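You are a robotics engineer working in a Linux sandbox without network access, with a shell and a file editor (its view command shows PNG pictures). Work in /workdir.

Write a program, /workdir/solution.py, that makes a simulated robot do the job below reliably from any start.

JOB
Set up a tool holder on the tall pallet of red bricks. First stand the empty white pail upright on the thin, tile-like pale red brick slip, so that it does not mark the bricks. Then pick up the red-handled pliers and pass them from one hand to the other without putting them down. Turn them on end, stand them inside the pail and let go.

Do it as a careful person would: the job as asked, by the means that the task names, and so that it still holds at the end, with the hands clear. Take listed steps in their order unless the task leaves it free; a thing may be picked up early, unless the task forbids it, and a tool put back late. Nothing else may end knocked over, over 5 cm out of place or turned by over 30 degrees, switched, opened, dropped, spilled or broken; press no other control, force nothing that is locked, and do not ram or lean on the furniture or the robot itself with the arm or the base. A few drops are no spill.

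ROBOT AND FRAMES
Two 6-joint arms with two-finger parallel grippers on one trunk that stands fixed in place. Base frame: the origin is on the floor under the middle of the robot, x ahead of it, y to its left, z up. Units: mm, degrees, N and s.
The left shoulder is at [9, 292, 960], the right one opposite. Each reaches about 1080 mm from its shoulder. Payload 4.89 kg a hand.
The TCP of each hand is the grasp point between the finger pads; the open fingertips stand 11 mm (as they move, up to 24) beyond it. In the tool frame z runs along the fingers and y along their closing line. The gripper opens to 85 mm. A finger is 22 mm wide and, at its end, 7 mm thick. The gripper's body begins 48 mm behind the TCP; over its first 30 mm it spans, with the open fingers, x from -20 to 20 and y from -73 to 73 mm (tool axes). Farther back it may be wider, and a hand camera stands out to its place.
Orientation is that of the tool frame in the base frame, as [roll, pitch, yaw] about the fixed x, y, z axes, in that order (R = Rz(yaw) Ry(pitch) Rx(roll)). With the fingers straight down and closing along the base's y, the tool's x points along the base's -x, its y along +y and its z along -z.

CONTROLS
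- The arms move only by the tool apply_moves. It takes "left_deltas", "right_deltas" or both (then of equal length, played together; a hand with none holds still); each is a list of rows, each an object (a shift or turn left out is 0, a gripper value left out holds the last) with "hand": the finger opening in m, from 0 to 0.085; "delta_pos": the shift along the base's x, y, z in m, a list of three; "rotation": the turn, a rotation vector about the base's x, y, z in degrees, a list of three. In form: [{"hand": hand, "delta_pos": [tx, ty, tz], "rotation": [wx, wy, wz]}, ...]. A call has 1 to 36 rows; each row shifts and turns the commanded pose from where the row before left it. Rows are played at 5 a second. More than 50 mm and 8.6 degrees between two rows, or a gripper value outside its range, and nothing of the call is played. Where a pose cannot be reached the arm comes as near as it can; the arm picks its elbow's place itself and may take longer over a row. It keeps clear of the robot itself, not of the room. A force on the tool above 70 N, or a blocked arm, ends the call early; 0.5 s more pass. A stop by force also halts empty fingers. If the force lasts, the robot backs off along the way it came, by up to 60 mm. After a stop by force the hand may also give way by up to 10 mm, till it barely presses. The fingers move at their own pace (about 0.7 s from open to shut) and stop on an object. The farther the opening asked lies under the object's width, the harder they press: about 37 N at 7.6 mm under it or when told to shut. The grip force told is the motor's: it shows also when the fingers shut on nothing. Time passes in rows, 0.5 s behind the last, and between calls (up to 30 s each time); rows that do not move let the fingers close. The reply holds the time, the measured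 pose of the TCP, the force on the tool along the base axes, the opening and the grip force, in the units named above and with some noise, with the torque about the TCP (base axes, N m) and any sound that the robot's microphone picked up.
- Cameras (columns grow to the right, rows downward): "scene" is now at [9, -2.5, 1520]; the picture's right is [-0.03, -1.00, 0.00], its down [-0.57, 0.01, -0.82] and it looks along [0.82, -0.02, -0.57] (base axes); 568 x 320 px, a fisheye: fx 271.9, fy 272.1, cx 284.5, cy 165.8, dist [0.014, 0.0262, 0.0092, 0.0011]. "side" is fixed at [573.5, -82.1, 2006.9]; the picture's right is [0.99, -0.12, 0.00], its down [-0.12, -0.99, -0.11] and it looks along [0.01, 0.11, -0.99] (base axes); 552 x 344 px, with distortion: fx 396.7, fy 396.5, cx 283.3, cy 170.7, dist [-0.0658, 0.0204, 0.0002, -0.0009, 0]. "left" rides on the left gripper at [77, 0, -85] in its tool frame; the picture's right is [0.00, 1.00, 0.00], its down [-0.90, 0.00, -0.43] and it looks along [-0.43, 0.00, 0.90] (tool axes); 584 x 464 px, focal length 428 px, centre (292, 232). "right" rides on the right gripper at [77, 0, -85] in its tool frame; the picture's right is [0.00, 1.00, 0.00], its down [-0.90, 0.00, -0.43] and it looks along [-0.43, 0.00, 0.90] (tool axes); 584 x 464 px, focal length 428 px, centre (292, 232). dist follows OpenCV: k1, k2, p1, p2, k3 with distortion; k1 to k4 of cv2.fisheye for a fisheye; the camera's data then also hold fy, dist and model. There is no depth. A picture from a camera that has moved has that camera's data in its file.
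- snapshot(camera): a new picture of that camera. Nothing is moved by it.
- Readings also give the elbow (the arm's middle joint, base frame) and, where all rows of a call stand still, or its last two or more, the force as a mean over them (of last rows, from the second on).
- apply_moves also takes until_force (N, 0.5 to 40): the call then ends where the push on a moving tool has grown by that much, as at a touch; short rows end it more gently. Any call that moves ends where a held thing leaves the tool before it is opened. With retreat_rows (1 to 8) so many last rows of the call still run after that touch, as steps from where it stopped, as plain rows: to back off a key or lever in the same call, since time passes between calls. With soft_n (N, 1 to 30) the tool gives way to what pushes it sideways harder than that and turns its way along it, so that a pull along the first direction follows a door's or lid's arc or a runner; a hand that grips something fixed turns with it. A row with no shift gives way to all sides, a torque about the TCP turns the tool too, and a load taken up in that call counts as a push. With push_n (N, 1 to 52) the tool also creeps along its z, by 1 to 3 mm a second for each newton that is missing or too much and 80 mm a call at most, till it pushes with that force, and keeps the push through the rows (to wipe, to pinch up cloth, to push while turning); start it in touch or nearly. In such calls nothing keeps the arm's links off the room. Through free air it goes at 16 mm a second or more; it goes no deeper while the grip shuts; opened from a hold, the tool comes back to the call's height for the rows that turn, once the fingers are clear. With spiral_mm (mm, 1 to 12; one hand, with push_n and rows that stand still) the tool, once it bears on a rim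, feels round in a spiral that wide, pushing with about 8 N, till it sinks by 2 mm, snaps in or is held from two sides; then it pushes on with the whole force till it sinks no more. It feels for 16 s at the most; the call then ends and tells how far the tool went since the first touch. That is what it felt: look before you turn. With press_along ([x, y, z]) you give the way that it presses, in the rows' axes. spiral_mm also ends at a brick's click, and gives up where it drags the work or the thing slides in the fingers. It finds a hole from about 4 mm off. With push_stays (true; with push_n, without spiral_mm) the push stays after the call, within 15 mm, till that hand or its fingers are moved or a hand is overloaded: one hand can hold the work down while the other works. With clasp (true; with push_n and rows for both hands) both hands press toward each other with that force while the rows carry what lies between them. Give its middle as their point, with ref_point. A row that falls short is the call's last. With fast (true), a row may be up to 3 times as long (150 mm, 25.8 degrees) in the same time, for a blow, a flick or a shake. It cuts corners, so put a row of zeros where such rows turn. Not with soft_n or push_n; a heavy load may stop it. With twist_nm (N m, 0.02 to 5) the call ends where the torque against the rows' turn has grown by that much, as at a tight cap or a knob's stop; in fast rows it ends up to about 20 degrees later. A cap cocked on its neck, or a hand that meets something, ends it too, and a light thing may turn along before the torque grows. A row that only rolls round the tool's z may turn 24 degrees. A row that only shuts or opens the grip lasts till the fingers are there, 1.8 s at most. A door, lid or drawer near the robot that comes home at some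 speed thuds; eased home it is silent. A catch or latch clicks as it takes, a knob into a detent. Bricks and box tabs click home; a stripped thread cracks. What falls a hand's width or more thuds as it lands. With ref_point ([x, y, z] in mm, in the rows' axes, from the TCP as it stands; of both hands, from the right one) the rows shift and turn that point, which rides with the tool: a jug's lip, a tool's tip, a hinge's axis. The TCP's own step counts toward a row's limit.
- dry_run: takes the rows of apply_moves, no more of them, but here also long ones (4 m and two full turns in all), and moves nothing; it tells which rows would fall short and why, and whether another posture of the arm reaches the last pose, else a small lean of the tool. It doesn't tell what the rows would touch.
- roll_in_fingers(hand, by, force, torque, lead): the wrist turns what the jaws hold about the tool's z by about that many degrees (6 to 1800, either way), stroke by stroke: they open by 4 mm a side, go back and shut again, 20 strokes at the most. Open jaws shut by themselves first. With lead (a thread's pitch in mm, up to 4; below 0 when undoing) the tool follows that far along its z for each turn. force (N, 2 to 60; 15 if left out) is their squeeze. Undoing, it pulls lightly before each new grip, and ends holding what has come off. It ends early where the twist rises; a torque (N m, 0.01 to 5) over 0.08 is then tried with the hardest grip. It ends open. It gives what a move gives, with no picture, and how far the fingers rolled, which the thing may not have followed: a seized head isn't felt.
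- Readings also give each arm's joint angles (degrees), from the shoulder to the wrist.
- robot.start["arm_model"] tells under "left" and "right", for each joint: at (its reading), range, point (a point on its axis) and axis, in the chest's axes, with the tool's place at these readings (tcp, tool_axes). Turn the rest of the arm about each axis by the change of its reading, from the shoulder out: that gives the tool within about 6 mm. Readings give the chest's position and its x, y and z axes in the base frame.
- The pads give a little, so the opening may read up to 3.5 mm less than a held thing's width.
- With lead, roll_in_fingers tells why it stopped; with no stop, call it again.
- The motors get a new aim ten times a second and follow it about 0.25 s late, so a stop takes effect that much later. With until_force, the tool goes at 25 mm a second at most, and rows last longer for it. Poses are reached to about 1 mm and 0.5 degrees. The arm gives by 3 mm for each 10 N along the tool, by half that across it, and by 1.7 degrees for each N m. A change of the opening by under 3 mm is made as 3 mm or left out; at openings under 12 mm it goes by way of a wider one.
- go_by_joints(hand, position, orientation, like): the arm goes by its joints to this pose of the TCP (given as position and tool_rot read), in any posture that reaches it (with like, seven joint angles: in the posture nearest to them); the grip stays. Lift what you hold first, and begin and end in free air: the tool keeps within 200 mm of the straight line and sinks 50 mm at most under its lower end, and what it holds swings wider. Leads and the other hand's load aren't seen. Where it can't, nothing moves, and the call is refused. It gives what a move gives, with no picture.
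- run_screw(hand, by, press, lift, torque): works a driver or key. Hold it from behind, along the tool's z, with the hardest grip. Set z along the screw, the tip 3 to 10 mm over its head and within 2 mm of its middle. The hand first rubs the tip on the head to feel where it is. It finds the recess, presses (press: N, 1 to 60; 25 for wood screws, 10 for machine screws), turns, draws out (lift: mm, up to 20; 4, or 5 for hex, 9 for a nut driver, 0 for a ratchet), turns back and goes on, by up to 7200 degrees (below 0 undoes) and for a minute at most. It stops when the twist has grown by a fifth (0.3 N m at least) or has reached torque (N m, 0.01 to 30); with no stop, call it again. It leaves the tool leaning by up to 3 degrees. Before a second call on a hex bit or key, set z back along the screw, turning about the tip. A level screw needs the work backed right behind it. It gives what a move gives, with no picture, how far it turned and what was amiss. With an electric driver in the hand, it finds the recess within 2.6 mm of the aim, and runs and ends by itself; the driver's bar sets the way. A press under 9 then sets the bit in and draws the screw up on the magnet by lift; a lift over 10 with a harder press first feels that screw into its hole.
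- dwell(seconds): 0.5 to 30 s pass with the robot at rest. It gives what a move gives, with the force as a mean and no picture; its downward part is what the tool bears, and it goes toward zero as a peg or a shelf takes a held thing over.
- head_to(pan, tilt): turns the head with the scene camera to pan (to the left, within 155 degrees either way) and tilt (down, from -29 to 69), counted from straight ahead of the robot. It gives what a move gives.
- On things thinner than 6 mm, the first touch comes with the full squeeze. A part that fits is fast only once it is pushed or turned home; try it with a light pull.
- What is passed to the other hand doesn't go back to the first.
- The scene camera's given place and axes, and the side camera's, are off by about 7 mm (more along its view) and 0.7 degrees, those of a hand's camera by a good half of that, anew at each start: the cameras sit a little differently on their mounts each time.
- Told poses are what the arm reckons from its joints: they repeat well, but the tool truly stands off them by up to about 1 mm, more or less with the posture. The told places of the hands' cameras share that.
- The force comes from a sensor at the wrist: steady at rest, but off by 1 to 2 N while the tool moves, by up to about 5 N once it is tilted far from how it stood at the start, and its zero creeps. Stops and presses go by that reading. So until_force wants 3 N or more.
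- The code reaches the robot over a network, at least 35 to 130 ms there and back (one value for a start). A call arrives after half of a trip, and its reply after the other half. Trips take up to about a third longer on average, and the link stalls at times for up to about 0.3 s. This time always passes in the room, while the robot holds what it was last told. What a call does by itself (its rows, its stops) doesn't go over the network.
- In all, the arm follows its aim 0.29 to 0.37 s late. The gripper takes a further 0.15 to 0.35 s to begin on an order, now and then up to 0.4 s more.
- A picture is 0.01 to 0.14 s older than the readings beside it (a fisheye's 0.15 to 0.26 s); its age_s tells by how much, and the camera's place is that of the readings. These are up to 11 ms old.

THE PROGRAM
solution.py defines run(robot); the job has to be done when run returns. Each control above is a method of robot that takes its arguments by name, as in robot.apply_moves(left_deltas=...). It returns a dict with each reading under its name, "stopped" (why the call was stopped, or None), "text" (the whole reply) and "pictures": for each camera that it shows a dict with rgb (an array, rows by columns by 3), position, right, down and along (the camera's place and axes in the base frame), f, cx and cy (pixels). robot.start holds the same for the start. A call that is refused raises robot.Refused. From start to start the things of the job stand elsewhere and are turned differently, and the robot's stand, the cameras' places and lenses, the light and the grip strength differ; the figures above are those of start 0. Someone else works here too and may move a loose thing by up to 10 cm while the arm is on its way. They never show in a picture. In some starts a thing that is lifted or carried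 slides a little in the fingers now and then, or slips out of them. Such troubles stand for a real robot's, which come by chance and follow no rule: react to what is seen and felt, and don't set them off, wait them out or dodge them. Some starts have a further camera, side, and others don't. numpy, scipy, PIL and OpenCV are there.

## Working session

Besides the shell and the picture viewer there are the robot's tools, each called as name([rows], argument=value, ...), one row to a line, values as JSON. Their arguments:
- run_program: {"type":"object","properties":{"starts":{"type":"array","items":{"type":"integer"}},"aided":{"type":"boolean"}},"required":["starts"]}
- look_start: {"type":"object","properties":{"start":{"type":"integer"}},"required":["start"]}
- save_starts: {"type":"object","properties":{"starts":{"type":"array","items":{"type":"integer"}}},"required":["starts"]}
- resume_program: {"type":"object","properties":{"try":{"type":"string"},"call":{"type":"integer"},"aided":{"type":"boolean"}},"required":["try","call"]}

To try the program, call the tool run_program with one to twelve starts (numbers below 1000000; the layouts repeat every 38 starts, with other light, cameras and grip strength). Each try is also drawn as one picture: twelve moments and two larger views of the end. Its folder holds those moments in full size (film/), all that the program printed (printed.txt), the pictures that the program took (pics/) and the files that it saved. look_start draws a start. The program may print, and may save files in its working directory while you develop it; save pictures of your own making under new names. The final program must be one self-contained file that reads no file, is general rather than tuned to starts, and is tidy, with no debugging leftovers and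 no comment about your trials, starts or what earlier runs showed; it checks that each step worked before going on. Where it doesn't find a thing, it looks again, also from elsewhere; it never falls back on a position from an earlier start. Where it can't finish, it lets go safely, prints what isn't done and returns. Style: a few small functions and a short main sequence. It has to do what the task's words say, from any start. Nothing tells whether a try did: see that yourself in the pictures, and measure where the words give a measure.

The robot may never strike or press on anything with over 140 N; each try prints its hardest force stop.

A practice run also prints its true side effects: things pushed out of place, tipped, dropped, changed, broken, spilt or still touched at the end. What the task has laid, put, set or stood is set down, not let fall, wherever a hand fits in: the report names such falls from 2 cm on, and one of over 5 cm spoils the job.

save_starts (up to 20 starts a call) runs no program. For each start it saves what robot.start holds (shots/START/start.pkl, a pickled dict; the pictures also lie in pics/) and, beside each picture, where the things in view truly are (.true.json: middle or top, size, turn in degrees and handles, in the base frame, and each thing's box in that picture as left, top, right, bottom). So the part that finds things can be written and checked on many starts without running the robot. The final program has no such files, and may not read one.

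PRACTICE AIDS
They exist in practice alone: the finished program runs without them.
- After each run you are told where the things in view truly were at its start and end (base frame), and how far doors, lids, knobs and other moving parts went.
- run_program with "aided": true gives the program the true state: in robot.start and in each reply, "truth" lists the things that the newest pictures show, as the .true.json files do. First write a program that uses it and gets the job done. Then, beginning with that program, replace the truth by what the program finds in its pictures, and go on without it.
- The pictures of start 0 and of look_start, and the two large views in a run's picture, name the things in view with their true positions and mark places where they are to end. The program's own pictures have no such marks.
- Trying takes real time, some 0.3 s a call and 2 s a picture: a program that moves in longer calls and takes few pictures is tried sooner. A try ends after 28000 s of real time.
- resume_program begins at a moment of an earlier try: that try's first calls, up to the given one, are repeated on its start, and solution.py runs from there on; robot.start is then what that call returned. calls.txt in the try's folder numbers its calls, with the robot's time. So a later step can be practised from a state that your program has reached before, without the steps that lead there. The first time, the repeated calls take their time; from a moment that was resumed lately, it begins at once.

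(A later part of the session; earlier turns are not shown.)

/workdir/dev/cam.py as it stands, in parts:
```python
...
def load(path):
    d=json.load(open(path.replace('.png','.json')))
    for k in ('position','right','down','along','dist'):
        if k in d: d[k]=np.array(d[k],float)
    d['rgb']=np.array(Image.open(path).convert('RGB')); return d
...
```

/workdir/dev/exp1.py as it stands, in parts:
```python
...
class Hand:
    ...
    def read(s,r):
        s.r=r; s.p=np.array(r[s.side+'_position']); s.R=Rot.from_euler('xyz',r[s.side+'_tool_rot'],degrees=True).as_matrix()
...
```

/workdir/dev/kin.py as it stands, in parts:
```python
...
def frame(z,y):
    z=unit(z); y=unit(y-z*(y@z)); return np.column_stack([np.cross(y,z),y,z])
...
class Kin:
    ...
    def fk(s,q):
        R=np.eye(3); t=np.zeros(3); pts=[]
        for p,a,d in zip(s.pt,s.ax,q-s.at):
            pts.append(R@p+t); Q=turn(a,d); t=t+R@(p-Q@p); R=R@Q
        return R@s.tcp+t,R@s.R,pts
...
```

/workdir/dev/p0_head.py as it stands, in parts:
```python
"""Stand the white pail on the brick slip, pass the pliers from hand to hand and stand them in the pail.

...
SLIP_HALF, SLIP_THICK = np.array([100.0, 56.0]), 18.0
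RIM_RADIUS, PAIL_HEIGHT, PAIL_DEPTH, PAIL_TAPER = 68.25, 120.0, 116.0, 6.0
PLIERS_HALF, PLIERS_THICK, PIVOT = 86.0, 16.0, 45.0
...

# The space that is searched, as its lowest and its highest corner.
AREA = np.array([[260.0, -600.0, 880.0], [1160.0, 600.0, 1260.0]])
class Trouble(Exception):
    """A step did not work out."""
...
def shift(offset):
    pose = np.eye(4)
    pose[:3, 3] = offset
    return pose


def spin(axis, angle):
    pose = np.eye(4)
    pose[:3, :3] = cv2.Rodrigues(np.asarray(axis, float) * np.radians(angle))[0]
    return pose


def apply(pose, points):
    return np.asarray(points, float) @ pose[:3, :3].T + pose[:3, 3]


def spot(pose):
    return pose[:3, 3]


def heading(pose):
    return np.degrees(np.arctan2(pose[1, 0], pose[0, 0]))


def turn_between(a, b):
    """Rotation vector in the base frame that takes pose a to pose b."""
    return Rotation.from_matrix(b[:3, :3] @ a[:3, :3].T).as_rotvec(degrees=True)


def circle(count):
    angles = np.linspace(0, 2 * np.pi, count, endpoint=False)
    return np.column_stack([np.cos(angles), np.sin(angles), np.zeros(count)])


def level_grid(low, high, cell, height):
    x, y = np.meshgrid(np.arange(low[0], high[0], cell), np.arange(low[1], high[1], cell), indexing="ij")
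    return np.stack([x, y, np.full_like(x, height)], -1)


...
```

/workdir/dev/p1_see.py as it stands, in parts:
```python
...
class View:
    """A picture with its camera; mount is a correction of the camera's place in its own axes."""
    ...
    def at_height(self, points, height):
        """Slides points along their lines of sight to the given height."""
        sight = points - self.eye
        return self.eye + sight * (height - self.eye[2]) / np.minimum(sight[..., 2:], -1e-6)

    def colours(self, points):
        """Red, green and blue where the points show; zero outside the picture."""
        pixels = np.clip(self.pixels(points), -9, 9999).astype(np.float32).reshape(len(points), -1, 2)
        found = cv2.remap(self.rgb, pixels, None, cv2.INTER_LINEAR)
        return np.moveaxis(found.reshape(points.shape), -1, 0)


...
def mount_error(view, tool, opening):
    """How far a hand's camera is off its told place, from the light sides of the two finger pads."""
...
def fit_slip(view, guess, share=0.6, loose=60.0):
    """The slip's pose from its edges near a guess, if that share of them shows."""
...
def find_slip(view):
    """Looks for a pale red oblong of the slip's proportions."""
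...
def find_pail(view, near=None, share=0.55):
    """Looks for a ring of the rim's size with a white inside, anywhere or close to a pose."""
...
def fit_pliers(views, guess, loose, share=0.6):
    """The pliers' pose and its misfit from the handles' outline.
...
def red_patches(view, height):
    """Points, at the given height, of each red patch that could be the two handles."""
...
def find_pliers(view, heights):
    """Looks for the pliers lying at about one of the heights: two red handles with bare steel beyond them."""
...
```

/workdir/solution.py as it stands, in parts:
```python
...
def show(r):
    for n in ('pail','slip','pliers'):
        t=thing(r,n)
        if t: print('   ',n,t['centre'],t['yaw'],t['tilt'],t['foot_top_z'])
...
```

```bash
cd /workdir/dev; cat > p2_move.py <<'EOF'
# ---------------------------------------------------------------- moving

def gap_between(a, b):
    """Least gap between two sets of balls, each a row of x, y, z and radius."""
    return (norm(a[:, None, :3] - b[:, :3], axis=2) - a[:, None, 3] - b[:, 3]).min()


def carried(pose, balls):
    return np.column_stack([apply(pose, balls[:, :3]), balls[:, 3]])


def tip_length(opening):
    """How far the fingertips stand beyond the TCP; they swing on an arc."""
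    return np.sqrt(57.2 ** 2 - (opening / 2 - 5) ** 2) - 32.2


def hand_balls(opening):
    """The hand in its tool frame; the first four balls are the finger pads."""
    side, tip = opening / 2, tip_length(opening)
    fingers = [(0, s * (side + out), z, r) for out, z, r in ((4, tip - 9, 9), (6, tip - 27, 11), (14, tip - 46, 16))
               for s in (1, -1)]
    links = [(0, s * (30 + side / 2), -60, 22) for s in (1, -1)]
    return np.array(fingers + links + [(0, 0, -80, 32), (0, 0, -115, 42), (0, 0, -155, 42), (0, 0, -200, 44),
                                       (0, 0, -250, 52), (77, 0, -88, 30), (48, 0, -105, 24)], float)


class Room:
    """What the arms have to keep off: a map of heights with its distance field, and the pail."""
    CELL = 10.0

    def __init__(self):
        self.grid = level_grid(*AREA, self.CELL, 0.0)
        self.pail = None
        self.set_heights(np.full(self.grid.shape[:2], AREA[1, 2] - PAIL_HEIGHT))

    def set_heights(self, heights):
        self.heights = heights
        levels = np.arange(AREA[0, 2], AREA[1, 2] + 200, self.CELL)
        self.field = ndimage.distance_transform_edt(levels > heights[..., None], self.CELL) - self.CELL / 2

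    def chart(self, view, slip, deck):
        """Marks the bricks, where the picture is red both at their top and at their foot, and pale ones on them."""
        top = slip[2, 3] - SLIP_THICK
        red, green, blue = np.stack([view.colours(self.grid + z * Z) for z in (deck + 10, top, top + LOOSE_BRICK)], 1)
        slip_red, slip_green, slip_blue = np.median(view.colours(apply(slip, circle(40) * 35)), axis=1)
        reddish = red - green > min(36, 0.7 * (slip_red - slip_green))
        bricks = ndimage.binary_opening(ndimage.binary_closing(reddish[0] & reddish[1], iterations=2), iterations=2)
        on_slip = np.all(abs(apply(inv(slip), view.at_height(self.grid + (top + LOOSE_BRICK) * Z, slip[2, 3]))[..., :2])
                         < SLIP_HALF + 35, -1)
        loose = ndimage.binary_opening(bricks & reddish[2] & (blue[2] > 0.82 * slip_blue) & ~on_slip, iterations=2)
        heights = np.where(bricks, top, deck)
        heights[np.all(abs(apply(inv(slip), self.grid)[..., :2]) < SLIP_HALF, -1)] = slip[2, 3]
        heights[ndimage.binary_dilation(loose)] = top + LOOSE_BRICK
        self.set_heights(heights)

    def height_at(self, points):
        cells = (points[:, :2] - AREA[0, :2]).T / self.CELL
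        return ndimage.map_coordinates(self.heights, cells, order=0, mode="nearest")

    def clearance(self, balls, with_pail=True):
        points = balls[:, :3]
        gaps = ndimage.map_coordinates(self.field, (points - AREA[0]).T / self.CELL, order=1, mode="nearest")
        gaps = np.hypot(gaps, np.maximum(AREA[0, 0] - points[:, 0], 0))
        gaps = np.minimum(gaps, norm(points[:, :2], axis=1) - MAST_RADIUS)
        if with_pail and self.pail is not None:
            local = points - spot(self.pail)
            outside = np.maximum([norm(local[:, :2], axis=1) - RIM_RADIUS - 4, local[:, 2]], 0)
            gaps = np.minimum(gaps, norm(outside, axis=0))
        return (gaps - balls[:, 3]).min()


class Arm:
    """One arm with its hand and camera. load is what it carries, as balls in the tool frame."""

    def __init__(self, job, side):
        self.job, self.side, self.sign = job, side, 1 if side == "left" else -1
        start = job.robot.start
        model = start["arm_model"][side]
        self.base = np.add(model["point"][0], start["chest position"])
        self.limits = np.delete(np.array(model["range"], float), 2, 0) + [6, -6]
        self.limits[2, 0], self.limits[4] = 14, (20, 160)
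        self.load, self.grip = None, None
        self.rest = shift([380, 400 * self.sign, 1330]) @ spin(Y, 180)
        picture = start["pictures"].get(side) or job.robot.snapshot(camera=side)["pictures"][side]
        self.mount = mount_error(View(picture), self.pose, self.opening)

    @property
    def other(self):
        return next(arm for arm in self.job.arms if arm is not self)

    @property
    def pose(self):
        pose = shift(self.job.reading[self.side + "_position"])
        pose[:3, :3] = Rotation.from_euler("xyz", self.job.reading[self.side + "_tool_rot"], degrees=True).as_matrix()
        return pose

    @property
    def joints(self):
        return np.delete(self.job.reading[self.side + "_joint angles"], 2)

    @property
    def opening(self):
        return self.job.reading[self.side + "_grip_width"]

    def view(self):
        return View(self.job.call("snapshot", camera=self.side)["pictures"][self.side], self.mount)

    def solve(self, pose):
        """Joint angles for a pose, elbow up and clear of the limits and singular postures; None if there are none."""
        along = pose[:3, 2]
        wrist = spot(pose) - HAND_LENGTH * along - self.base
        if norm(wrist[:2]) < 2 * WRIST_OFFSET:
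            return None
        bearing = np.arctan2(wrist[1], wrist[0]) + self.sign * np.arcsin(WRIST_OFFSET / norm(wrist[:2]))
        plane = spin(Z, np.degrees(bearing))[:3, :3]
        along, wrist, up = along @ plane, wrist @ plane, pose[:3, 0] @ plane
        pitch = np.arctan2(-along[0], -along[2])
        link = np.array([np.cos(pitch), 0, -np.sin(pitch)])
        out, _, rise = wrist - WRIST_LINK * link
        bend = (out ** 2 + rise ** 2 - UPPER_ARM ** 2 - FOREARM ** 2) / (2 * UPPER_ARM * FOREARM)
        if abs(bend) > 1:
            return None
        elbow = np.arccos(bend)
        shoulder = np.arctan2(out, rise) - np.arctan2(FOREARM * np.sin(elbow), UPPER_ARM + FOREARM * bend)
        roll = np.arctan2(self.sign * np.cross(link, up) @ along, -link @ up)
        joints = np.degrees([-self.sign * bearing, shoulder, elbow, shoulder + elbow - pitch,
                             np.arccos(np.clip(-self.sign * along[1], -1, 1)), roll])
        return joints if np.all((joints > self.limits[:, 0]) & (joints < self.limits[:, 1])) else None

    def shape(self, joints, opening=85.0):
        """The tool's pose at these joint angles, and the hand and the links as balls."""
        side = -self.sign * Y
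        upper = shift(self.base) @ spin(Z, -self.sign * joints[0]) @ spin(Y, joints[1])
        fore = upper @ shift(UPPER_ARM * Z) @ spin(Y, joints[2])
        wrist = fore @ shift(FOREARM * Z + WRIST_OFFSET * side) @ spin(Y, -joints[3])
        pose = (wrist @ shift(WRIST_LINK * X) @ spin(self.sign * X, joints[4] - 90) @ spin(Y, 180)
                @ shift(HAND_LENGTH * Z) @ spin(-self.sign * Z, joints[5]))
        links = [carried(upper, np.array([(*(138 * side + z * Z), 62) for z in np.linspace(120, UPPER_ARM, 5)])),
                 carried(fore, np.array([(0, 0, z, r) for z, r in zip(np.linspace(0, FOREARM, 7), (66, 52, 46, 46, 46, 48, 56))])),
                 carried(wrist, np.array([(0, 0, 0, 56), (*(-65 * side), 48), (50, 0, 0, 46), (WRIST_LINK, 0, 0, 54)]))]
        return pose, np.vstack([carried(pose, hand_balls(opening))] + links)

    def strain(self, poses, opening=85.0, pads=True, with_pail=True):
        """How awkward the worst of the poses is: infinite where one is out of reach or too near something."""
        postures = [self.solve(pose) for pose in poses]
        if any(joints is None for joints in postures):
            return np.inf
        gap = min(self.job.room.clearance(self.shape(joints, opening)[1][0 if pads else 6:], with_pail)
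                  for joints in postures)
        slack = np.minimum(postures - self.limits[:, 0], self.limits[:, 1] - postures).min()
        return np.inf if gap < 4 else max(35 - gap, 0) + max(15 - slack, 0)

    def play(self, poses, **options):
        """Goes through the poses, a row each; tells whether the move was stopped early."""
        rows = [{"delta_pos": ((spot(b) - spot(a)) / 1000).tolist(), "rotation": turn_between(a, b).tolist()}
                for a, b in zip([self.pose] + poses, poses)]
        return any(self.job.call("apply_moves", **{self.side + "_deltas": rows[i:i + 36]}, **options)["stopped"]
                   for i in range(0, len(rows), 36))

    def line_to(self, goal, step):
        start = self.pose
        way, turn = spot(goal) - spot(start), turn_between(start, goal)
        count = int(max(norm(way) / step, norm(turn) / 5)) + 1
        return [shift(spot(start) + way * t) @ spin(turn, t) @ shift(-spot(start)) @ start
                for t in np.linspace(0, 1, count + 1)[1:]]

    def slide(self, goal, step=25.0):
        if self.play(self.line_to(goal, step)):
            raise Trouble(f"the {self.side} hand was stopped on its way")

    def feel(self, goal, force=4.0):
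        """Goes slowly toward the goal; tells how far short of it a touch ended the move."""
        touched = self.play(self.line_to(goal, 5.0), until_force=force)
        return norm(spot(goal) - spot(self.pose)) if touched else 0.0

    def set_opening(self, opening):
        self.job.call("apply_moves", **{self.side + "_deltas": [{"hand": opening / 1000}]})

    def gap_along(self, postures):
        others = self.other.shape(self.other.joints, self.other.opening)[1]
        gaps = []
        for joints in postures:
            pose, balls = self.shape(joints, self.opening)
            balls = balls if self.load is None else np.vstack([balls, carried(pose, self.load)])
            gaps.append(min(self.job.room.clearance(balls), gap_between(balls, others)))
        return np.array(gaps)

    def route(self, stops):
        """Postures, a row apart, on straight lines in joint space through the stops."""
        postures, pace = [], 1.0 if self.load is None else 0.7
        for a, b in zip(stops, stops[1:]):
            poses = [self.shape(joints)[0] for joints in np.linspace(a, b, 9)]
            rows = max(max(norm(spot(p) - spot(q)) / 42, norm(turn_between(p, q)) / 7.5) for p, q in zip(poses, poses[1:]))
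            postures += list(np.linspace(a, b, int(8 * rows / pace) + 2)[1:])
        return postures

    def travel(self, goal):
        """Goes to a pose through free air, in an arch where the direct way is too close to something."""
        start, end = self.joints, self.solve(goal)
        if end is None:
            raise Trouble(f"the {self.side} hand cannot reach its goal")
        wanted = min(20, *(self.gap_along([start, end]) - 3))
        raises = [angle * np.array([0, -1, 0, -1, 0, 0]) for angle in (0, 5, 10, 16, 24)]
        ways = [[start, start + a, end + b, end] for a, b in sorted(product(raises, raises), key=lambda r: -sum(r)[1])]
        for stops in ways + [[start, start + a, self.solve(self.rest), end + a, end] for a in raises]:
            postures = self.route([stop for stop, last in zip(stops, [None] + stops) if not np.array_equal(stop, last)])
            if self.gap_along(postures or [end]).min() >= wanted:
                if self.play([self.shape(joints)[0] for joints in postures[:-1]] + [goal]):
                    raise Trouble(f"the {self.side} hand was stopped on its way")
                return
        raise Trouble(f"the {self.side} hand has no free way to its goal")

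    def park(self):
        if norm(spot(self.pose) - spot(self.rest)) > 20:
            self.travel(self.rest)


def backed(pose, distance):
    return pose @ shift(-distance * Z)


def lifted(pose, distance):
    return shift(distance * Z) @ pose


def cheapest(options, what):
    """The option with the least cost; each is a tuple that begins with its cost."""
    best = min(options, key=lambda option: option[0], default=(np.inf,))
    if not np.isfinite(best[0]):
        raise Trouble(f"there is no way to {what}")
    return best[1:]


EOF
python3 - <<'EOF'
import re
s=open('/workdir/dev/p0_head.py').read()
s=s.replace("RIM_RADIUS, PAIL_HEIGHT, PAIL_DEPTH, PAIL_TAPER = 68.25,","RIM_RADIUS, PAIL_HEIGHT, PAIL_DEPTH, PAIL_TAPER = 68.0,")
s=s.replace("# The space that is","LOOSE_BRICK, BRICK_ON_EDGE = 58.0, 112.0\n\nUPPER_ARM, FOREARM, WRIST_OFFSET, WRIST_LINK, HAND_LENGTH, MAST_RADIUS = 425.0, 392.0, 134.0, 100.0, 242.1, 90.0\n\n# The space that is")
open('/workdir/dev/p0_head.py','w').write(s)
EOF
cat > test_kin.py <<'EOF'
import pickle,time,sys,types
exec(open('p0_head.py').read()+open('p1_see.py').read()+open('p2_move.py').read())
import kin
np.set_printoptions(precision=1,suppress=True,linewidth=200)
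s=pickle.load(open('../shots/0/start.pkl','rb'))
job=types.SimpleNamespace(robot=types.SimpleNamespace(start=s),reading=s)
job.arms=[Arm(job,'left'),Arm(job,'right')]
for a in job.arms:
    k=kin.Kin(s['arm_model'][a.side],np.array(s['chest position']))
    print(a.solve(a.pose),a.joints)
    for q in ([10,20,50,100,40,110],[-10,0,90,30,130,-70]):
        q=np.array(q,float); p,R,pts=k.fk(q); T,b=a.shape(q); print(spot(T)-p,abs(T[:3,:3]-R).max().round(3),a.solve(T), b[19,:3]-pts[2], b[-1,:3]-pts[4])
t=time.time()
for i in range(200): a.solve(T)
print((time.time()-t)*5,'ms');t=time.time()
for i in range(200): a.shape(q)
print((time.time()-t)*5,'ms')
EOF
python3 test_kin.py
```

```text
[ 21.8 -11.4  75.9  64.5  90.   21.8] [ 21.8 -11.3  75.8  64.5  90.   21.7]
[-0.1  0.  -0. ] 0.0 [ 10.  20.  50. 100.  40. 110.] [ -22.8 -129.     0. ] [ 85.3 -15.   49.9]
[-0.  -0.  -0.1] 0.0 [-10.   0.  90.  30. 130. -70.] [  22.7 -129.     0. ] [ 49.2   8.7 -86.7]
[ 21.  -11.   72.6  61.7  89.9  21. ] [ 21.  -11.   72.5  61.6  89.9  21. ]
[ 0.1  0.1 -0.1] 0.0 [ 10.  20.  50. 100.  40. 110.] [-22.7 129.   -0. ] [85.3 15.1 49.9]
[ 0. -0. -0.] 0.0 [-10.   0.  90.  30. 130. -70.] [ 22.8 129.    0. ] [ 49.2  -8.6 -86.7]
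0.13432741165161133 ms
0.27436017990112305 ms
```

```bash
cd /workdir/dev; cat > p3_job.py <<'EOF'
# ---------------------------------------------------------------- looking around

class Job:
    """The robot, its newest readings, and where the things were last seen."""

    def __init__(self, robot):
        self.robot, self.reading = robot, dict(robot.start)
        self.room = Room()
        self.arms = [Arm(self, "left"), Arm(self, "right")]
        self.slip = self.pail = self.pliers = self.taker = None
        self.brick_top = self.deck = None

    def call(self, control, **arguments):
        reply = getattr(self.robot, control)(**arguments)
        self.reading.update(reply)
        return reply

    def free_arms(self):
        return [arm for arm in self.arms if arm.grip is None]

    def holder(self):
        return next((arm for arm in self.arms if arm.grip is not None), None)

    def overview(self, pan=0.0):
        """A picture from the head, with the empty hands out of the way."""
        for arm in self.free_arms():
            arm.park()
        if norm(np.subtract(self.reading["head pan, tilt"], [pan, 38])) > 2:
            self.call("head_to", pan=pan, tilt=38.0)
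            self.call("dwell", seconds=0.5)
        return View(self.call("snapshot", camera="scene")["pictures"]["scene"])


def viewpoints(arm, target, distance, tilts):
    """Poses from which the hand's camera has the target above the fingers, each with its cost."""
    bearing = np.degrees(np.arctan2(*(target - arm.base)[1::-1]))
    for tilt, side, roll in product(tilts, (0, -35, 35, -70, 70), (0, -45, 45, -90, 90)):
        sight = shift(target) @ spin(Z, bearing + side) @ spin(Y, 180 - tilt) @ spin(Z, roll)
        pose = backed(sight, distance) @ spin(Y, 20) @ shift([-77, 0, 85])
        strain = arm.strain([pose])
        if np.isfinite(strain):
            yield strain + abs(tilt - tilts[0]) + 0.15 * abs(arm.solve(pose) - arm.joints).max(), arm, pose


def look_at(job, target, distance, tilts=(15, 30, 45, 55)):
    """A picture of a point, from the empty hand that gets there best."""
    arm, pose = cheapest((option for arm in job.free_arms() for option in viewpoints(arm, target, distance, tilts)),
                         "look there")
    if arm.other.grip is None:
        arm.other.park()
    if arm.opening < 80:
        arm.set_opening(85)
    arm.travel(pose)
    return arm.view()


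def search(job, name, find, last, hints, distance):
    """Finds a thing from close by: where it was last, where the head sees it, or in a sweep over the pallet."""
    def places():
        if last is not None:
            yield spot(last)
        for pan in (0, 20, -20):
            yield from hints(job.overview(pan))
        yield from (np.array([x, y, AREA[:, 2].mean()]) for y in (0, 200, -200, 400, -400) for x in (480, 680, 880))

    for place in places():
        try:
            pose = find(look_at(job, place, distance))
            if pose is not None and norm(spot(pose) - place) > 70:
                pose = find(look_at(job, spot(pose), distance))
        except Trouble:
            continue
        if pose is not None:
            return pose
    raise Trouble(f"the {name} cannot be found")


def spots(*poses):
    return [spot(pose) for pose in poses if pose is not None]


def locate_slip(job):
    job.slip = search(job, "brick slip", find_slip, job.slip, lambda view: spots(find_slip(view)), 330)


def locate_pail(job):
    job.pail = job.room.pail = search(job, "pail", find_pail, job.pail, lambda view: spots(find_pail(view)), 270)


def locate_pliers(job):
    heights = job.brick_top + PLIERS_THICK / 2, job.deck + PLIERS_THICK / 2

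    def hints(view):
        seen = [find_pliers(view, [height]) for height in heights]
        patches = sorted(red_patches(view, heights[0]), key=lambda patch: -job.room.height_at(patch).mean())
        return [apply(pose, -20 * X) for pose in seen if pose is not None] + [patch.mean(0) for patch in patches[:2]]

    job.pliers = search(job, "pliers", lambda view: find_pliers(view, heights), job.pliers, hints, 270)


def survey(job):
    """Finds the slip and the pail, and charts the bricks."""
    view = job.overview()
    locate_slip(job)
    job.brick_top = job.slip[2, 3] - SLIP_THICK
    job.deck = job.brick_top - BRICK_ON_EDGE
    job.room.chart(view, job.slip, job.deck)
    locate_pail(job)


# ---------------------------------------------------------------- the pail

def pail_grips():
    """Tool poses in the pail's frame that pinch its wall, each with its cost."""
    wall = shift([RIM_RADIUS - 2.3, 0, -23]) @ spin(Y, 180 + PAIL_TAPER)
    return [(abs(lean), wall @ spin(Z, flip) @ spin(Y, lean)) for lean in (0, 15, -15, 30, -30) for flip in (90, -90)]


def pail_balls():
    rings = [(radius * point + depth * Z) for radius, depth in ((52, -20), (48, -60), (42, -102)) for point in circle(8)]
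    return np.column_stack([rings, np.full(len(rings), 18.0)])


def on_slip(job):
    return shift(spot(job.slip) + PAIL_HEIGHT * Z)


def pail_is_on_slip(job):
    along, across, up = abs(apply(inv(job.slip), spot(job.pail)) - PAIL_HEIGHT * Z)
    return along < 25 and across < 4.5 and up < 9


def best_side(arm, pail, grip, top, near):
    """The side from which to hold a pail that stands there and is raised to top: its cost and its turn."""
    options = []
    for angle in range(0, 360, 15):
        pose = pail @ spin(Z, angle) @ grip
        strain = arm.strain([pose, lifted(pose, top - pail[2, 3]), backed(pose, 85)], PAIL_OPENING, with_pail=False)
        if np.isfinite(strain):
            options.append((2 * strain + 0.1 * abs(arm.solve(pose) - near).max(), angle))
    return min(options, default=(np.inf, 0))


def plan_pail(job):
    top = max(job.pail[2, 3], on_slip(job)[2, 3]) + PAIL_LIFT
    options = []
    for arm, (cost, grip) in product(job.free_arms(), pail_grips()):
        if cost < min(options, key=lambda option: option[0], default=(np.inf,))[0]:
            pick, angle = best_side(arm, job.pail, grip, top, arm.joints)
            if np.isfinite(pick):
                place = best_side(arm, on_slip(job), grip, top, arm.solve(job.pail @ spin(Z, angle) @ grip))[0]
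                options.append((cost + pick + place, arm, grip, spin(Z, angle) @ grip))
    return cheapest(options, "carry the pail to the slip")


def holds_pail(arm):
    return 1.2 < arm.opening < 12


def pick_up_pail(job):
    arm, grip, grasp = plan_pail(job)
    if arm.other.grip is None:
        arm.other.park()
    arm.set_opening(PAIL_OPENING)
    arm.travel(backed(job.pail @ grasp, 85))
    seen = find_pail(arm.view(), job.pail, 0.45)
    if seen is None or norm(spot(seen) - spot(job.pail)) > 12:
        raise Trouble("the pail is no longer where it was")
    job.pail = job.room.pail = seen
    arm.slide(backed(seen @ grasp, 52))
    if arm.feel(seen @ grasp, 5.0) > 6:
        raise Trouble("the fingers met something at the pail")
    arm.set_opening(0)
    if not holds_pail(arm):
        raise Trouble("the fingers missed the pail")
    arm.grip, arm.load, job.room.pail = grip, carried(inv(grip), pail_balls()), None
    arm.slide(lifted(arm.pose, max(on_slip(job)[2, 3] - seen[2, 3], 0) + PAIL_LIFT), 20)
    return arm


def set_down_pail(job, arm):
    for _ in range(3):
        goal = on_slip(job)
        cost, angle = best_side(arm, goal, arm.grip, goal[2, 3] + PAIL_LIFT, arm.joints)
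        if not np.isfinite(cost):
            raise Trouble("the slip is out of this hand's reach")
        goal = goal @ spin(Z, angle) @ arm.grip
        arm.travel(lifted(goal, PAIL_LIFT))
        seen = fit_slip(arm.view(), job.slip, 0.15, 0.5)
        if seen is not None and norm(spot(seen) - spot(job.slip)) < 6:
            break
        arm.park()
        locate_slip(job)
    else:
        raise Trouble("the slip does not show under the pail")
    if not holds_pail(arm):
        raise Trouble("the pail has slipped from the fingers")
    if not arm.feel(lifted(goal, -9)):
        raise Trouble("the pail did not meet the slip")
    job.pail = on_slip(job)
    let_go(arm, PAIL_OPENING)
    job.room.pail = job.pail


def check_pail(job):
    """Measures the pail and what shows of the slip in one slanted picture."""
    view = look_at(job, spot(job.pail) - 50 * Z, 340, (35, 45, 25, 55))
    pail, slip = find_pail(view, job.pail), fit_slip(view, job.slip, 0.2, 0.5)
    if slip is None:
        locate_slip(job)
    else:
        job.slip = slip
    if pail is None:
        locate_pail(job)
    else:
        job.pail = job.room.pail = pail


def stand_pail(job):
    for _ in range(4):
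        if pail_is_on_slip(job):
            return
        set_down_pail(job, pick_up_pail(job))
        check_pail(job)
    raise Trouble("the pail does not stand in the middle of the slip")


# ---------------------------------------------------------------- the pliers

def lying_grip(station, lean, flip):
    """Tool pose in the frame of lying pliers: across both handles, the pads' lowest corner at the station."""
    tip, sine, cosine = tip_length(50), np.sin(np.radians(lean)), np.cos(np.radians(lean))
    corner = shift([station, 0, 1 - PLIERS_THICK / 2])
    return corner @ shift([tip * sine - 11 * np.sign(lean) * cosine, 0, tip * cosine + 11 * abs(sine)]) @ spin(Y, 180 + lean) @ spin(Z, flip)


def end_grip(slant, roll):
    """Tool pose in the pliers' frame: across the ends of both handles, nearly from behind."""
    return spin(X, roll) @ shift(-68 * X) @ spin(Y, 90 + slant) @ spin(Z, 180)


def pliers_balls():
    return np.array([(x, y, 0, 14) for x in (-74, -40, -5) for y in (-16, 16)] + [(x, 0, 0, 14) for x in (30, 52, 74)], float)


def holds_pliers(arm):
    return 18 < arm.opening < 64


def plan_pliers(job, arms, station, leans):
    """Hand, grip and grasp for lying pliers. A grasp may be skewed for reach: the fingers then turn them."""
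    flat = shift(spot(job.pliers)) @ spin(Z, heading(job.pliers))
    options = []
    for arm, lean, flip, skew in product(arms, leans, (0, 180), range(-30, 31, 5)):
        grip = lying_grip(station, lean, flip)
        grasp = shift(station * X) @ spin(Z, skew) @ shift(-station * X) @ grip
        pose = flat @ grasp
        strain = arm.strain([pose, lifted(pose, 25), backed(lifted(pose, 15), 70)], PLIERS_OPENING, pads=False)
        options.append((0.5 * strain + abs(skew) + 0.25 * abs(lean - leans[0]) + flip / 30 * np.sign(leans[0]), arm, grip, grasp))
    return cheapest(options, "reach the pliers")


def see_held_pliers(arm, views):
    """Measures how the pliers sit in the hand, and keeps that as its grip."""
    expected = arm.pose @ inv(arm.grip)
    for droop in (0, 25, -25):
        guess = arm.pose @ spin(Y, droop) @ inv(arm.grip)
        pose = fit_pliers(views, guess, np.array([10, 3, 8, 2, 12, 5, 0.5]), 0.4)[0]
        if pose is not None and holds_pliers(arm):
            arm.grip = inv(pose) @ arm.pose
            arm.load = carried(inv(arm.grip), pliers_balls())
            return pose
    raise Trouble("the pliers do not show in the hand")


def pick_up_pliers(job, arms, station, leans):
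    arm, grip, grasp = plan_pliers(job, arms, station, leans)
    arm.other.park()
    arm.set_opening(PLIERS_OPENING)
    arm.travel(backed(lifted(job.pliers @ grasp, 15), 70))
    seen = fit_pliers([arm.view()], job.pliers, np.array([8, 8, 8, 1, 2, 8, 1.0]))[0]
    if seen is None or norm(spot(seen) - spot(job.pliers)) > 12 or norm(turn_between(seen, job.pliers)) > 10:
        raise Trouble("the pliers are no longer where they were")
    goal = shift(spot(seen)) @ spin(Z, heading(job.pliers)) @ grasp
    sink = (tip_length(50) - tip_length(PLIERS_OPENING)) * -goal[2, 2]
    arm.slide(lifted(goal, 20))
    short = arm.feel(lifted(goal, -3))
    if short > sink + 9:
        raise Trouble("the fingers met something at the pliers")
    arm.slide(lifted(arm.pose, sink + 0.7 if short else 0))
    arm.set_opening(0)
    if not holds_pliers(arm):
        raise Trouble("the fingers missed the pliers")
    arm.grip, arm.load = grip, carried(inv(grip), pliers_balls())
    raise_hand(arm, max(job.brick_top - seen[2, 3], 0) + 45)
    see_held_pliers(arm, [arm.view()])
    return arm


def raise_hand(arm, height):
    """Lifts the hand, drawing it in toward its shoulder as far as the reach requires."""
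    inward = (arm.base - spot(arm.pose)) * [1, 1, 0]
    goals = (shift(inward * share) @ lifted(arm.pose, height) for share in np.arange(0, 0.2, 0.005))
    arm.slide(next((goal for goal in goals if arm.solve(goal) is not None), lifted(arm.pose, height)), 15)


def meeting_places(job, giver):
    """Poses of the pliers for the pass, the best first: low, over the bricks and not over the pail."""
    places = []
    for x, y, rise, yaw, dip in product(range(500, 901, 50), range(-200, 201, 50), (60, 110, 160, 210, 260),
                                        (60, 90, 120), (0, 20, 40)):
        pose = shift([x, y, job.brick_top + rise]) @ spin(Z, yaw * giver.sign) @ spin(Y, dip)
        places.append((rise / 5 + abs(yaw - 90) / 6 + abs(dip - 20) / 4, pose))
    ground = {}
    for _, pose in places:
        key = tuple(pose[:2, 3])
        if key not in ground:
            ring = spot(pose) + np.vstack([circle(8) * 40, circle(12) * 100])
            ground[key] = (60 * np.mean(job.room.height_at(ring) < job.brick_top - 20)
                           + 0.2 * max(170 - norm((spot(pose) - spot(job.pail))[:2]), 0))
    return [pose for _, pose in sorted(places, key=lambda place: place[0] + ground[tuple(place[1][:2, 3])])]


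def plan_pass(job, giver):
    taker = giver.other
    for slant, roll in ((15, 0), (30, 0), (0, 0), (15, 180), (30, 180)):
        grip = end_grip(slant, roll)
        if gap_between(carried(grip, hand_balls(PLIERS_OPENING)), carried(giver.grip, hand_balls(giver.opening))) < 0:
            continue
        for pliers in meeting_places(job, giver):
            give, take = pliers @ giver.grip, pliers @ grip
            if (giver.solve(give) is not None and taker.strain([take, backed(take, 70)]) < 8
                    and giver.strain([give, backed(give, 60)]) < 8
                    and job.room.clearance(carried(pliers, pliers_balls())) > 25
                    and gap_between(giver.shape(giver.solve(give))[1][8:], taker.shape(taker.solve(take))[1][8:]) > 10):
                return pliers, grip
    raise Trouble("there is no place for the hands to meet")


def pass_pliers(job, giver):
    taker = giver.other
    pliers, grip = plan_pass(job, giver)
    giver.travel(pliers @ giver.grip)
    see_held_pliers(giver, [giver.view()])
    giver.slide(pliers @ giver.grip)
    taker.set_opening(PLIERS_OPENING)
    taker.travel(backed(pliers @ grip, 70))
    pliers = see_held_pliers(giver, [giver.view(), taker.view()])
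    taker.slide(backed(pliers @ grip, 45))
    if taker.feel(pliers @ grip, 5.0) > 8:
        raise Trouble("the second hand met something at the pliers")
    taker.set_opening(0)
    if not holds_pliers(taker):
        raise Trouble("the second hand missed the pliers")
    taker.grip, taker.load, job.taker = grip, carried(inv(grip), pliers_balls()), taker
    let_go(giver, PLIERS_OPENING, 60)
    giver.park()


def standing_poses(pail):
    """Poses of the pliers with their jaws on the pail's floor and their handles just short of its rim."""
    foot = 49.0 - PAIL_DEPTH * np.tan(np.radians(STANDING_LEAN))
    return [pail @ spin(Z, angle) @ shift([foot, 0, -PAIL_DEPTH]) @ spin(Y, 90 + STANDING_LEAN) @ spin(X, roll)
            @ shift(-PLIERS_HALF * X) for angle in range(0, 360, 15) for roll in (0, 180)]


def plan_standing(job, arm):
    options = []
    for index, pliers in enumerate(standing_poses(job.pail)):
        pose = pliers @ arm.grip
        strain = arm.strain([pose, lifted(pose, PAIL_DEPTH + 30), backed(pose, 70)], 70, pads=False)
        if np.isfinite(strain):
            options.append((strain + 0.1 * abs(arm.solve(pose) - arm.solve(arm.rest)).max() + 10 * (index % 2), index))
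    return cheapest(options, "stand the pliers in the pail")[0]


def stand_pliers(job, arm):
    see_held_pliers(arm, [arm.view()])
    index = plan_standing(job, arm)
    arm.travel(lifted(standing_poses(job.pail)[index] @ arm.grip, PAIL_DEPTH + 30))
    view = arm.view()
    see_held_pliers(arm, [view])
    seen = find_pail(view, job.pail, 0.4)
    if seen is None or norm(spot(seen) - spot(job.pail)) > 12:
        raise Trouble("the pail is no longer where it was")
    pliers = standing_poses(shift([*seen[:2, 3], job.pail[2, 3]]))[index]
    arm.slide(lifted(pliers @ arm.grip, PAIL_DEPTH + 20))
    arm.slide(lifted(pliers @ arm.grip, 45), 15)
    see_held_pliers(arm, [arm.view()])
    arm.slide(lifted(pliers @ arm.grip, 30), 10)
    short = arm.feel(lifted(pliers @ arm.grip, -12))
    if not 0 < short < 30:
        raise Trouble("the pliers did not meet the floor of the pail")
    job.pliers = arm.pose @ inv(arm.grip)
    let_go(arm, 85, 70)


def let_go(arm, opening, distance=85):
    arm.grip = arm.load = None
    arm.set_opening(opening)
    arm.slide(backed(arm.pose, distance), 20)


def run(robot):
    job = Job(robot)
    survey(job)
    stand_pail(job)
    locate_pliers(job)
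    giver = pick_up_pliers(job, job.arms, -5, (40, 50, 57, 30, 15, 0))
    pass_pliers(job, giver)
    stand_pliers(job, job.taker)
    check_pail(job)
    for arm in job.arms:
        arm.park()
EOF
python3 - <<'EOF'
s=open('/workdir/dev/p0_head.py').read()
s=s.replace("# The space that is","PAIL_OPENING, PLIERS_OPENING, PAIL_LIFT, STANDING_LEAN = 40.0, 80.0, 40.0, 14.0\n\n# The space that is")
open('/workdir/dev/p0_head.py','w').write(s)
EOF
cat > p9_dev.py <<'EOF'


# ================= development logging only =================
import time as _time, traceback as _tb, json as _json
np.set_printoptions(precision=1, suppress=True, linewidth=200)
_S = dict(truth={}, job=None, n=0, depth=0)
def _note(reply):
    for t in reply.get("truth") or []:
        if "centre" in t and t["name"] != "facing brick":
            _S["truth"][t["name"].split()[-1]] = t
def _true(name):
    t = _S["truth"].get(name)
    if t is None: return None
    c = np.array(t["centre"], float)
    if name == "pail": c = c + 60 * Z
    if name == "slip": c = c + 9 * Z
    if name == "pliers" and t["tilt"] < 30: c = c + 7.6 * spin(Z, t["yaw"])[:3, 1]
    return c, t["yaw"], t["tilt"]
def _fmt(name, pose):
    if pose is None: return "None"
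    o = f"{spot(pose)} h{heading(pose):.1f} dip{np.degrees(np.arcsin(-pose[2,0])):.1f} tz{np.degrees(np.arccos(np.clip(pose[2,2],-1,1))):.1f}"
    t = _true(name)
    return o + (f" | err {spot(pose)-t[0]} true yaw {t[1]} tilt {t[2]}" if t else "")
def _p(*a): print("  " * _S["depth"] + f"[{_S['job'].reading['time'] if _S['job'] else 0:5.1f} #{_S['n']}]", *a)
_call = Job.call
def _logged_call(self, control, **kw):
    _S["job"] = self
    r = _call(self, control, **kw); _S["n"] += 1; _note(r)
    if control == "apply_moves":
        side = "left" if "left_deltas" in kw else "right"; rows = kw[side + "_deltas"]
        if r["stopped"] or "hand" in rows[0] or "sound" in r["text"] or "until_force" in kw:
            _p(side, len(rows), rows[0].get("hand", ""), "p", r[side + "_position"], "w", r[side + "_grip_width"], "F", r[side + "_ft_force"], (r["stopped"] or "")[:110], [l for l in r["text"].splitlines() if "sound" in l] or "")
    if control == "snapshot" and r.get("truth"):
        with open("truth.jsonl", "a") as f: f.write(_json.dumps(dict(n=_S["n"], cam=kw["camera"], pos=list(map(float, r["pictures"][kw["camera"]]["position"])), truth=[t for t in r["truth"] if t["name"] != "facing brick"])) + "\n")
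    return r
Job.call = _logged_call
def _wrap(fname, name=None, show=None):
    f = globals().get(fname)
    if f is None: return
    def g(*a, **k):
        t = _time.time(); top = _S["depth"]
        inner = _S.get("inner")
        if name: _S["inner"] = True
        elif not show: _p(">", fname); _S["depth"] += 1
        try: r = f(*a, **k)
        except Trouble as e:
            _p("!! TROUBLE in", fname, e); raise
        finally: _S["depth"] = top; _S["inner"] = inner
        if name and not inner: _p(fname, _fmt(name, r[0] if isinstance(r, tuple) else r), f"misfit {r[1]:.2f}" if isinstance(r, tuple) else "", f"({_time.time()-t:.1f}s)")
        if show: _p(fname, show(r), f"({_time.time()-t:.1f}s)")
        return r
    globals()[fname] = g
def _g(T): return f"{spot(T)} z{T[:3,2].round(2).tolist()} x{T[:3,0].round(2).tolist()}"
for _n in ("find_slip", "fit_slip"): _wrap(_n, "slip")
for _n in ("find_pail", "fit_pail"): _wrap(_n, "pail")
for _n in ("find_pliers", "fit_pliers"): _wrap(_n, "pliers")
for _n in "survey locate_slip locate_pail locate_pliers pick_up_pail set_down_pail check_pail pick_up_pliers pass_pliers stand_pliers recover check_pliers right_pail lay_down".split(): _wrap(_n)
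_wrap("plan_pail", show=lambda r: r[0].side + " " + _g(r[2]))
_wrap("plan_pliers", show=lambda r: r[0].side + " " + _g(r[2]))
_wrap("plan_pass", show=lambda r: _g(r[0]) + " grip " + _g(r[1]))
_wrap("plan_standing", show=str)
_run = run
def run(robot):
    _note(robot.start); t = _time.time()
    try: _run(robot)
    except Exception: print(_tb.format_exc())
    print("END", f"{_time.time()-t:.0f}s real", {k: (v["centre"], v["yaw"], v["tilt"]) for k, v in _S["truth"].items()})
EOF
cat > build.sh <<'EOF'
#!/bin/bash
cd /workdir/dev
if [ "$1" = final ]; then cat p0_head.py p1_see.py p2_move.py p3_job.py > ../solution.py; else cat p0_head.py p1_see.py p2_move.py p3_job.py p9_dev.py > ../solution.py; fi
python3 -m py_compile ../solution.py && wc -l ../solution.py
EOF
chmod +x build.sh; ./build.sh
```

```text
1052 ../solution.py
```

run_program(starts=[0], aided=true)

```text
start 0: the program ran to its end; ended at 145 s after 75 calls; force stops 0; side effects: none; picture: runs/004_start0/film.png
truly, at the start (base frame, mm): gravel pail middle [436.0, 104.0, 1005.0], turned 176.0 degrees; brick slip middle [655.0, -113.0, 1066.0], turned 153.0 degrees; pliers middle [871.0, 6.0, 1065.0], turned 91.0 degrees; gravel pail top [436.0, 104.0, 949.0], turned 176.0 degrees; facing brick middle [653.0, -283.0, 1085.0], turned -177.0 degrees; facing brick middle [649.0, -156.0, 1001.0], turned -179.0 degrees; facing brick middle [648.0, 42.0, 1000.0], turned -179.0 degrees; facing brick middle [652.0, -222.0, 1001.0], turned -179.0 degrees; facing brick middle [651.0, -90.0, 1001.0], turned -179.0 degrees
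truly, at the end (base frame, mm): gravel pail middle [651.0, -113.0, 1135.0], turned 148.0 degrees; brick slip middle [655.0, -113.0, 1066.0], turned 153.0 degrees; pliers middle [616.0, -138.0, 1162.0], turned 36.0 degrees; gravel pail top [651.0, -113.0, 1079.0], turned 148.0 degrees; facing brick middle [653.0, -283.0, 1085.0], turned -177.0 degrees; facing brick middle [652.0, -354.0, 1000.0], turned -179.0 degrees; facing brick middle [656.0, -420.0, 1001.0], turned -179.0 degrees; facing brick middle [654.0, -486.0, 1001.0], turned -179.0 degrees; facing brick middle [650.0, -288.0, 1001.0], turned -179.0 degrees
eft 1 0.08 p [379.7, 399.4, 1329.8] w 80.5 F [1.1, 1.1, 0.3]  
  [ 87.1 #42] fit_pliers [ 864.     9.9 1075.4] h91.2 dip-5.8 tz5.8 | err [ 0.6  4.1 10.4] true yaw 91.0 tilt 1 misfit 0.55 (0.1s)
  [ 91.1 #44] left 5  p [863.5, 13.7, 1087.1] w 80.5 F [1.4, 3.0, 0.3]  
  [ 94.0 #46] left 1 0.0 p [863.6, 13.7, 1087.3] w 47.5 F [0.9, 2.9, 0.9]  
  [ 95.4 #48] fit_pliers [ 864.5    6.3 1114.5] h91.1 dip-4.5 tz4.5 | err [0.1 0.5 5.5] true yaw 91.0 tilt 1 misfit 0.45 (0.1s)
[ 95.4 #48] > pass_pliers
  [ 95.4 #48] plan_pass [ 500.     0.  1114.9] z[0.17, 0.3, 0.94] x[0.47, 0.81, -0.34] grip [-68.   0.   0.] z[0.97, 0.0, -0.26] x[0.26, 0.0, 0.97] (0.7s)
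  [102.5 #50] fit_pliers [ 499.7    0.1 1115.9] h59.7 dip19.7 tz19.7 | err [1.2 2.2 4.9] true yaw 59.0 tilt 23 misfit 0.53 (0.1s)
  [104.8 #52] right 1 0.08 p [380.4, -400.7, 1329.5] w 79.9 F [0.1, 0.4, -0.4]  
  [109.5 #55] fit_pliers [ 498.8   -1.6 1111.5] h59.9 dip20.9 tz21.2 | err [0.4 0.6 1.5] true yaw 60.0 tilt 23 misfit 0.87 (0.2s)
  [113.4 #57] right 10  p [467.0, -56.9, 1136.8] w 79.9 F [1.4, -0.1, -2.7]  
  [115.4 #58] right 1 0.0 p [466.7, -56.9, 1136.7] w 55.3 F [0.9, 0.0, -2.5]  
  [116.9 #59] left 1 0.08 p [506.6, 12.7, 1127.3] w 80.5 F [0.4, 2.5, 3.2]  
[122.0 #61] > stand_pliers
  [122.0 #62] fit_pliers [ 497.8   -1.7 1112.4] h60.4 dip23.5 tz23.5 | err [-0.6  0.5  3.4] true yaw 60.0 tilt 23 misfit 0.40 (0.1s)
  [122.0 #62] plan_standing 32 (0.0s)
  [131.9 #65] fit_pliers [ 629.5 -147.  1309.1] h61.9 dip76.4 tz103.6 | err [ 5.5 -6.   1.1] true yaw 63.0 tilt 104 misfit 0.55 (0.2s)
  [131.9 #65] find_pail [ 651.4 -113.7 1195.5] h0.0 dip-0.0 tz0.0 | err [ 0.4 -0.7  0.5] true yaw 148.0 tilt 0  (0.1s)
  [135.2 #68] fit_pliers [ 631.2 -148.2 1208.3] h59.7 dip76.0 tz104.0 | err [ 6.2 -4.2  0.3] true yaw 61.0 tilt 104 misfit 0.65 (0.1s)
  [138.7 #70] right 9  p [623.2, -162.2, 1231.2] w 55.3 F [0.1, 0.0, -3.9] stopped in row 9 (right hand): the force on the tool changed by as much as was asked; the commanded pose now l 
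  [139.9 #71] right 1 0.085 p [623.4, -162.1, 1231.1] w 85.1 F [0.4, 0.1, -1.8]  
[141.4 #72] > check_pail
  [142.6 #74] find_pail [ 650.8 -113.8 1195.3] h0.0 dip-0.0 tz0.0 | err [-0.2 -0.8  0.3] true yaw 148.0 tilt 0  (0.1s)
  [142.6 #74] fit_slip [ 655.  -113.3 1073.2] h153.4 dip-0.0 tz0.0 | err [ 0.  -0.3 -1.8] true yaw 153.0 tilt 0  (0.0s)
END 377s real {'pail': ([651.0, -113.0, 1135.0], 148.0, 0), 'slip': ([655.0, -113.0, 1066.0], 153.0, 0), 'pliers': ([616.0, -138.0, 1162.0], 36.0, 104)}
```

```bash
cd /workdir; head -48 runs/004_start0/printed.txt | cut -c1-200
```

```text
[  0.0 #0] > survey
  [  7.5 #5] > locate_slip
    [  7.5 #6] find_slip [ 647.3 -115.  1094.7] h152.9 dip-0.0 tz0.0 | err [-7.7 -2.  19.7] true yaw 153.0 tilt 0  (0.1s)
    [ 10.9 #8] find_slip [ 655.1 -112.6 1072.9] h153.2 dip-0.0 tz0.0 | err [ 0.1  0.4 -2.1] true yaw 153.0 tilt 0  (0.1s)
  [ 10.9 #8] > locate_pail
    [ 14.4 #10] find_pail [ 440.4   99.  1071.4] h0.0 dip-0.0 tz0.0 | err [ 4.4 -5.   6.4] true yaw 176.0 tilt 0  (1.2s)
    [ 18.5 #12] find_pail [ 434.9  102.3 1064.7] h0.0 dip-0.0 tz0.0 | err [-1.1 -1.7 -0.3] true yaw 176.0 tilt 0  (3.1s)
[ 18.5 #12] > pick_up_pail
  [ 18.5 #12] plan_pail right [ 32.9 -56.9 -23. ] z[-0.05, 0.09, -0.99] x[-0.87, -0.5, 0.0] (0.5s)
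  [ 26.3 #14] right 1 0.04 p [380.5, -400.1, 1330.2] w 40.3 F [0.0, -0.1, -0.6]  
  [ 30.2 #16] find_pail [ 435.6  103.4 1065.9] h0.0 dip-0.0 tz0.0 | err [-0.4 -0.6  0.9] true yaw 176.0 tilt 0  (0.2s)
  [ 34.3 #18] right 11  p [468.9, 46.6, 1043.3] w 40.3 F [0.2, 0.0, 0.0]  
  [ 36.0 #19] right 1 0.0 p [469.0, 46.5, 1043.3] w 4.9 F [0.5, 0.0, 0.0]  
[ 38.5 #20] > set_down_pail
  [ 41.2 #22] fit_slip None  (0.0s)
  [ 44.9 #23] > locate_slip
    [ 49.5 #25] find_slip [ 653.7 -111.9 1071.7] h153.1 dip-0.0 tz0.0 | err [-1.3  1.1 -3.3] true yaw 153.0 tilt 0  (0.1s)
  [ 53.5 #27] fit_slip [ 655.  -112.8 1071.7] h153.5 dip-0.0 tz0.0 | err [ 0.   0.2 -3.3] true yaw 153.0 tilt 0  (0.0s)
  [ 56.1 #28] right 10  p [653.4, -177.8, 1173.3] w 4.9 F [0.2, -0.8, -0.1] stopped in row 10 (right hand): the force on the tool changed by as much as was asked; the commanded pose now  
  [ 57.5 #29] right 1 0.04 p [653.6, -177.8, 1173.3] w 40.0 F [0.3, -0.1, -0.4]  
[ 59.2 #30] > check_pail
  [ 65.5 #32] right 1 0.085 p [654.2, -186.9, 1257.7] w 85.1 F [0.1, 0.0, -0.6]  
  [ 67.1 #34] find_pail [ 649.7 -112.8 1195.5] h0.0 dip-0.0 tz0.0 | err [-1.3  0.2  0.5] true yaw 148.0 tilt 0  (0.1s)
  [ 67.1 #34] fit_slip [ 653.7 -112.3 1073.5] h153.3 dip-0.0 tz0.0 | err [-1.3  0.7 -1.5] true yaw 153.0 tilt 0  (0.0s)
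[ 67.1 #34] > locate_pliers
  [ 69.6 #36] find_pliers None  (0.3s)
  [ 69.6 #36] find_pliers None  (0.3s)
  [ 75.3 #38] find_pliers [ 863.4    6.4 1073.3] h91.3 dip0.4 tz0.4 | err [0.  0.5 8.3] true yaw 91.0 tilt 1  (0.6s)
[ 75.3 #38] > pick_up_pliers
  [ 75.3 #38] plan_pliers left [ 4.3  0.  15.2] z[-0.77, 0.0, -0.64] x[-0.64, 0.0, 0.77] (0.2s)
  [ 82.3 #40] left 1 0.08 p [379.7, 399.4, 1329.8] w 80.5 F [1.1, 1.1, 0.3]  
  [ 87.1 #42] fit_pliers [ 864.     9.9 1075.4] h91.2 dip-5.8 tz5.8 | err [ 0.6  4.1 10.4] true yaw 91.0 tilt 1 misfit 0.55 (0.1s)
  [ 91.1 #44] left 5  p [863.5, 13.7, 1087.1] w 80.5 F [1.4, 3.0, 0.3]  
  [ 94.0 #46] left 1 0.0 p [863.6, 13.7, 1087.3] w 47.5 F [0.9, 2.9, 0.9]  
  [ 95.4 #48] fit_pliers [ 864.5    6.3 1114.5] h91.1 dip-4.5 tz4.5 | err [0.1 0.5 5.5] true yaw 91.0 tilt 1 misfit 0.45 (0.1s)
[ 95.4 #48] > pass_pliers
  [ 95.4 #48] plan_pass [ 500.     0.  1114.9] z[0.17, 0.3, 0.94] x[0.47, 0.81, -0.34] grip [-68.   0.   0.] z[0.97, 0.0, -0.26] x[0.26, 0.0, 0.97] (0.7s)
  [102.5 #50] fit_pliers [ 499.7    0.1 1115.9] h59.7 dip19.7 tz19.7 | err [1.2 2.2 4.9] true yaw 59.0 tilt 23 misfit 0.53 (0.1s)
  [104.8 #52] right 1 0.08 p [380.4, -400.7, 1329.5] w 79.9 F [0.1, 0.4, -0.4]  
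  [109.5 #55] fit_pliers [ 498.8   -1.6 1111.5] h59.9 dip20.9 tz21.2 | err [0.4 0.6 1.5] true yaw 60.0 tilt 23 misfit 0.87 (0.2s)
  [113.4 #57] right 10  p [467.0, -56.9, 1136.8] w 79.9 F [1.4, -0.1, -2.7]  
  [115.4 #58] right 1 0.0 p [466.7, -56.9, 1136.7] w 55.3 F [0.9, 0.0, -2.5]  
  [116.9 #59] left 1 0.08 p [506.6, 12.7, 1127.3] w 80.5 F [0.4, 2.5, 3.2]  
[122.0 #61] > stand_pliers
  [122.0 #62] fit_pliers [ 497.8   -1.7 1112.4] h60.4 dip23.5 tz23.5 | err [-0.6  0.5  3.4] true yaw 60.0 tilt 23 misfit 0.40 (0.1s)
  [122.0 #62] plan_standing 32 (0.0s)
  [131.9 #65] fit_pliers [ 629.5 -147.  1309.1] h61.9 dip76.4 tz103.6 | err [ 5.5 -6.   1.1] true yaw 63.0 tilt 104 misfit 0.55 (0.2s)
  [131.9 #65] find_pail [ 651.4 -113.7 1195.5] h0.0 dip-0.0 tz0.0 | err [ 0.4 -0.7  0.5] true yaw 148.0 tilt 0  (0.1s)
```

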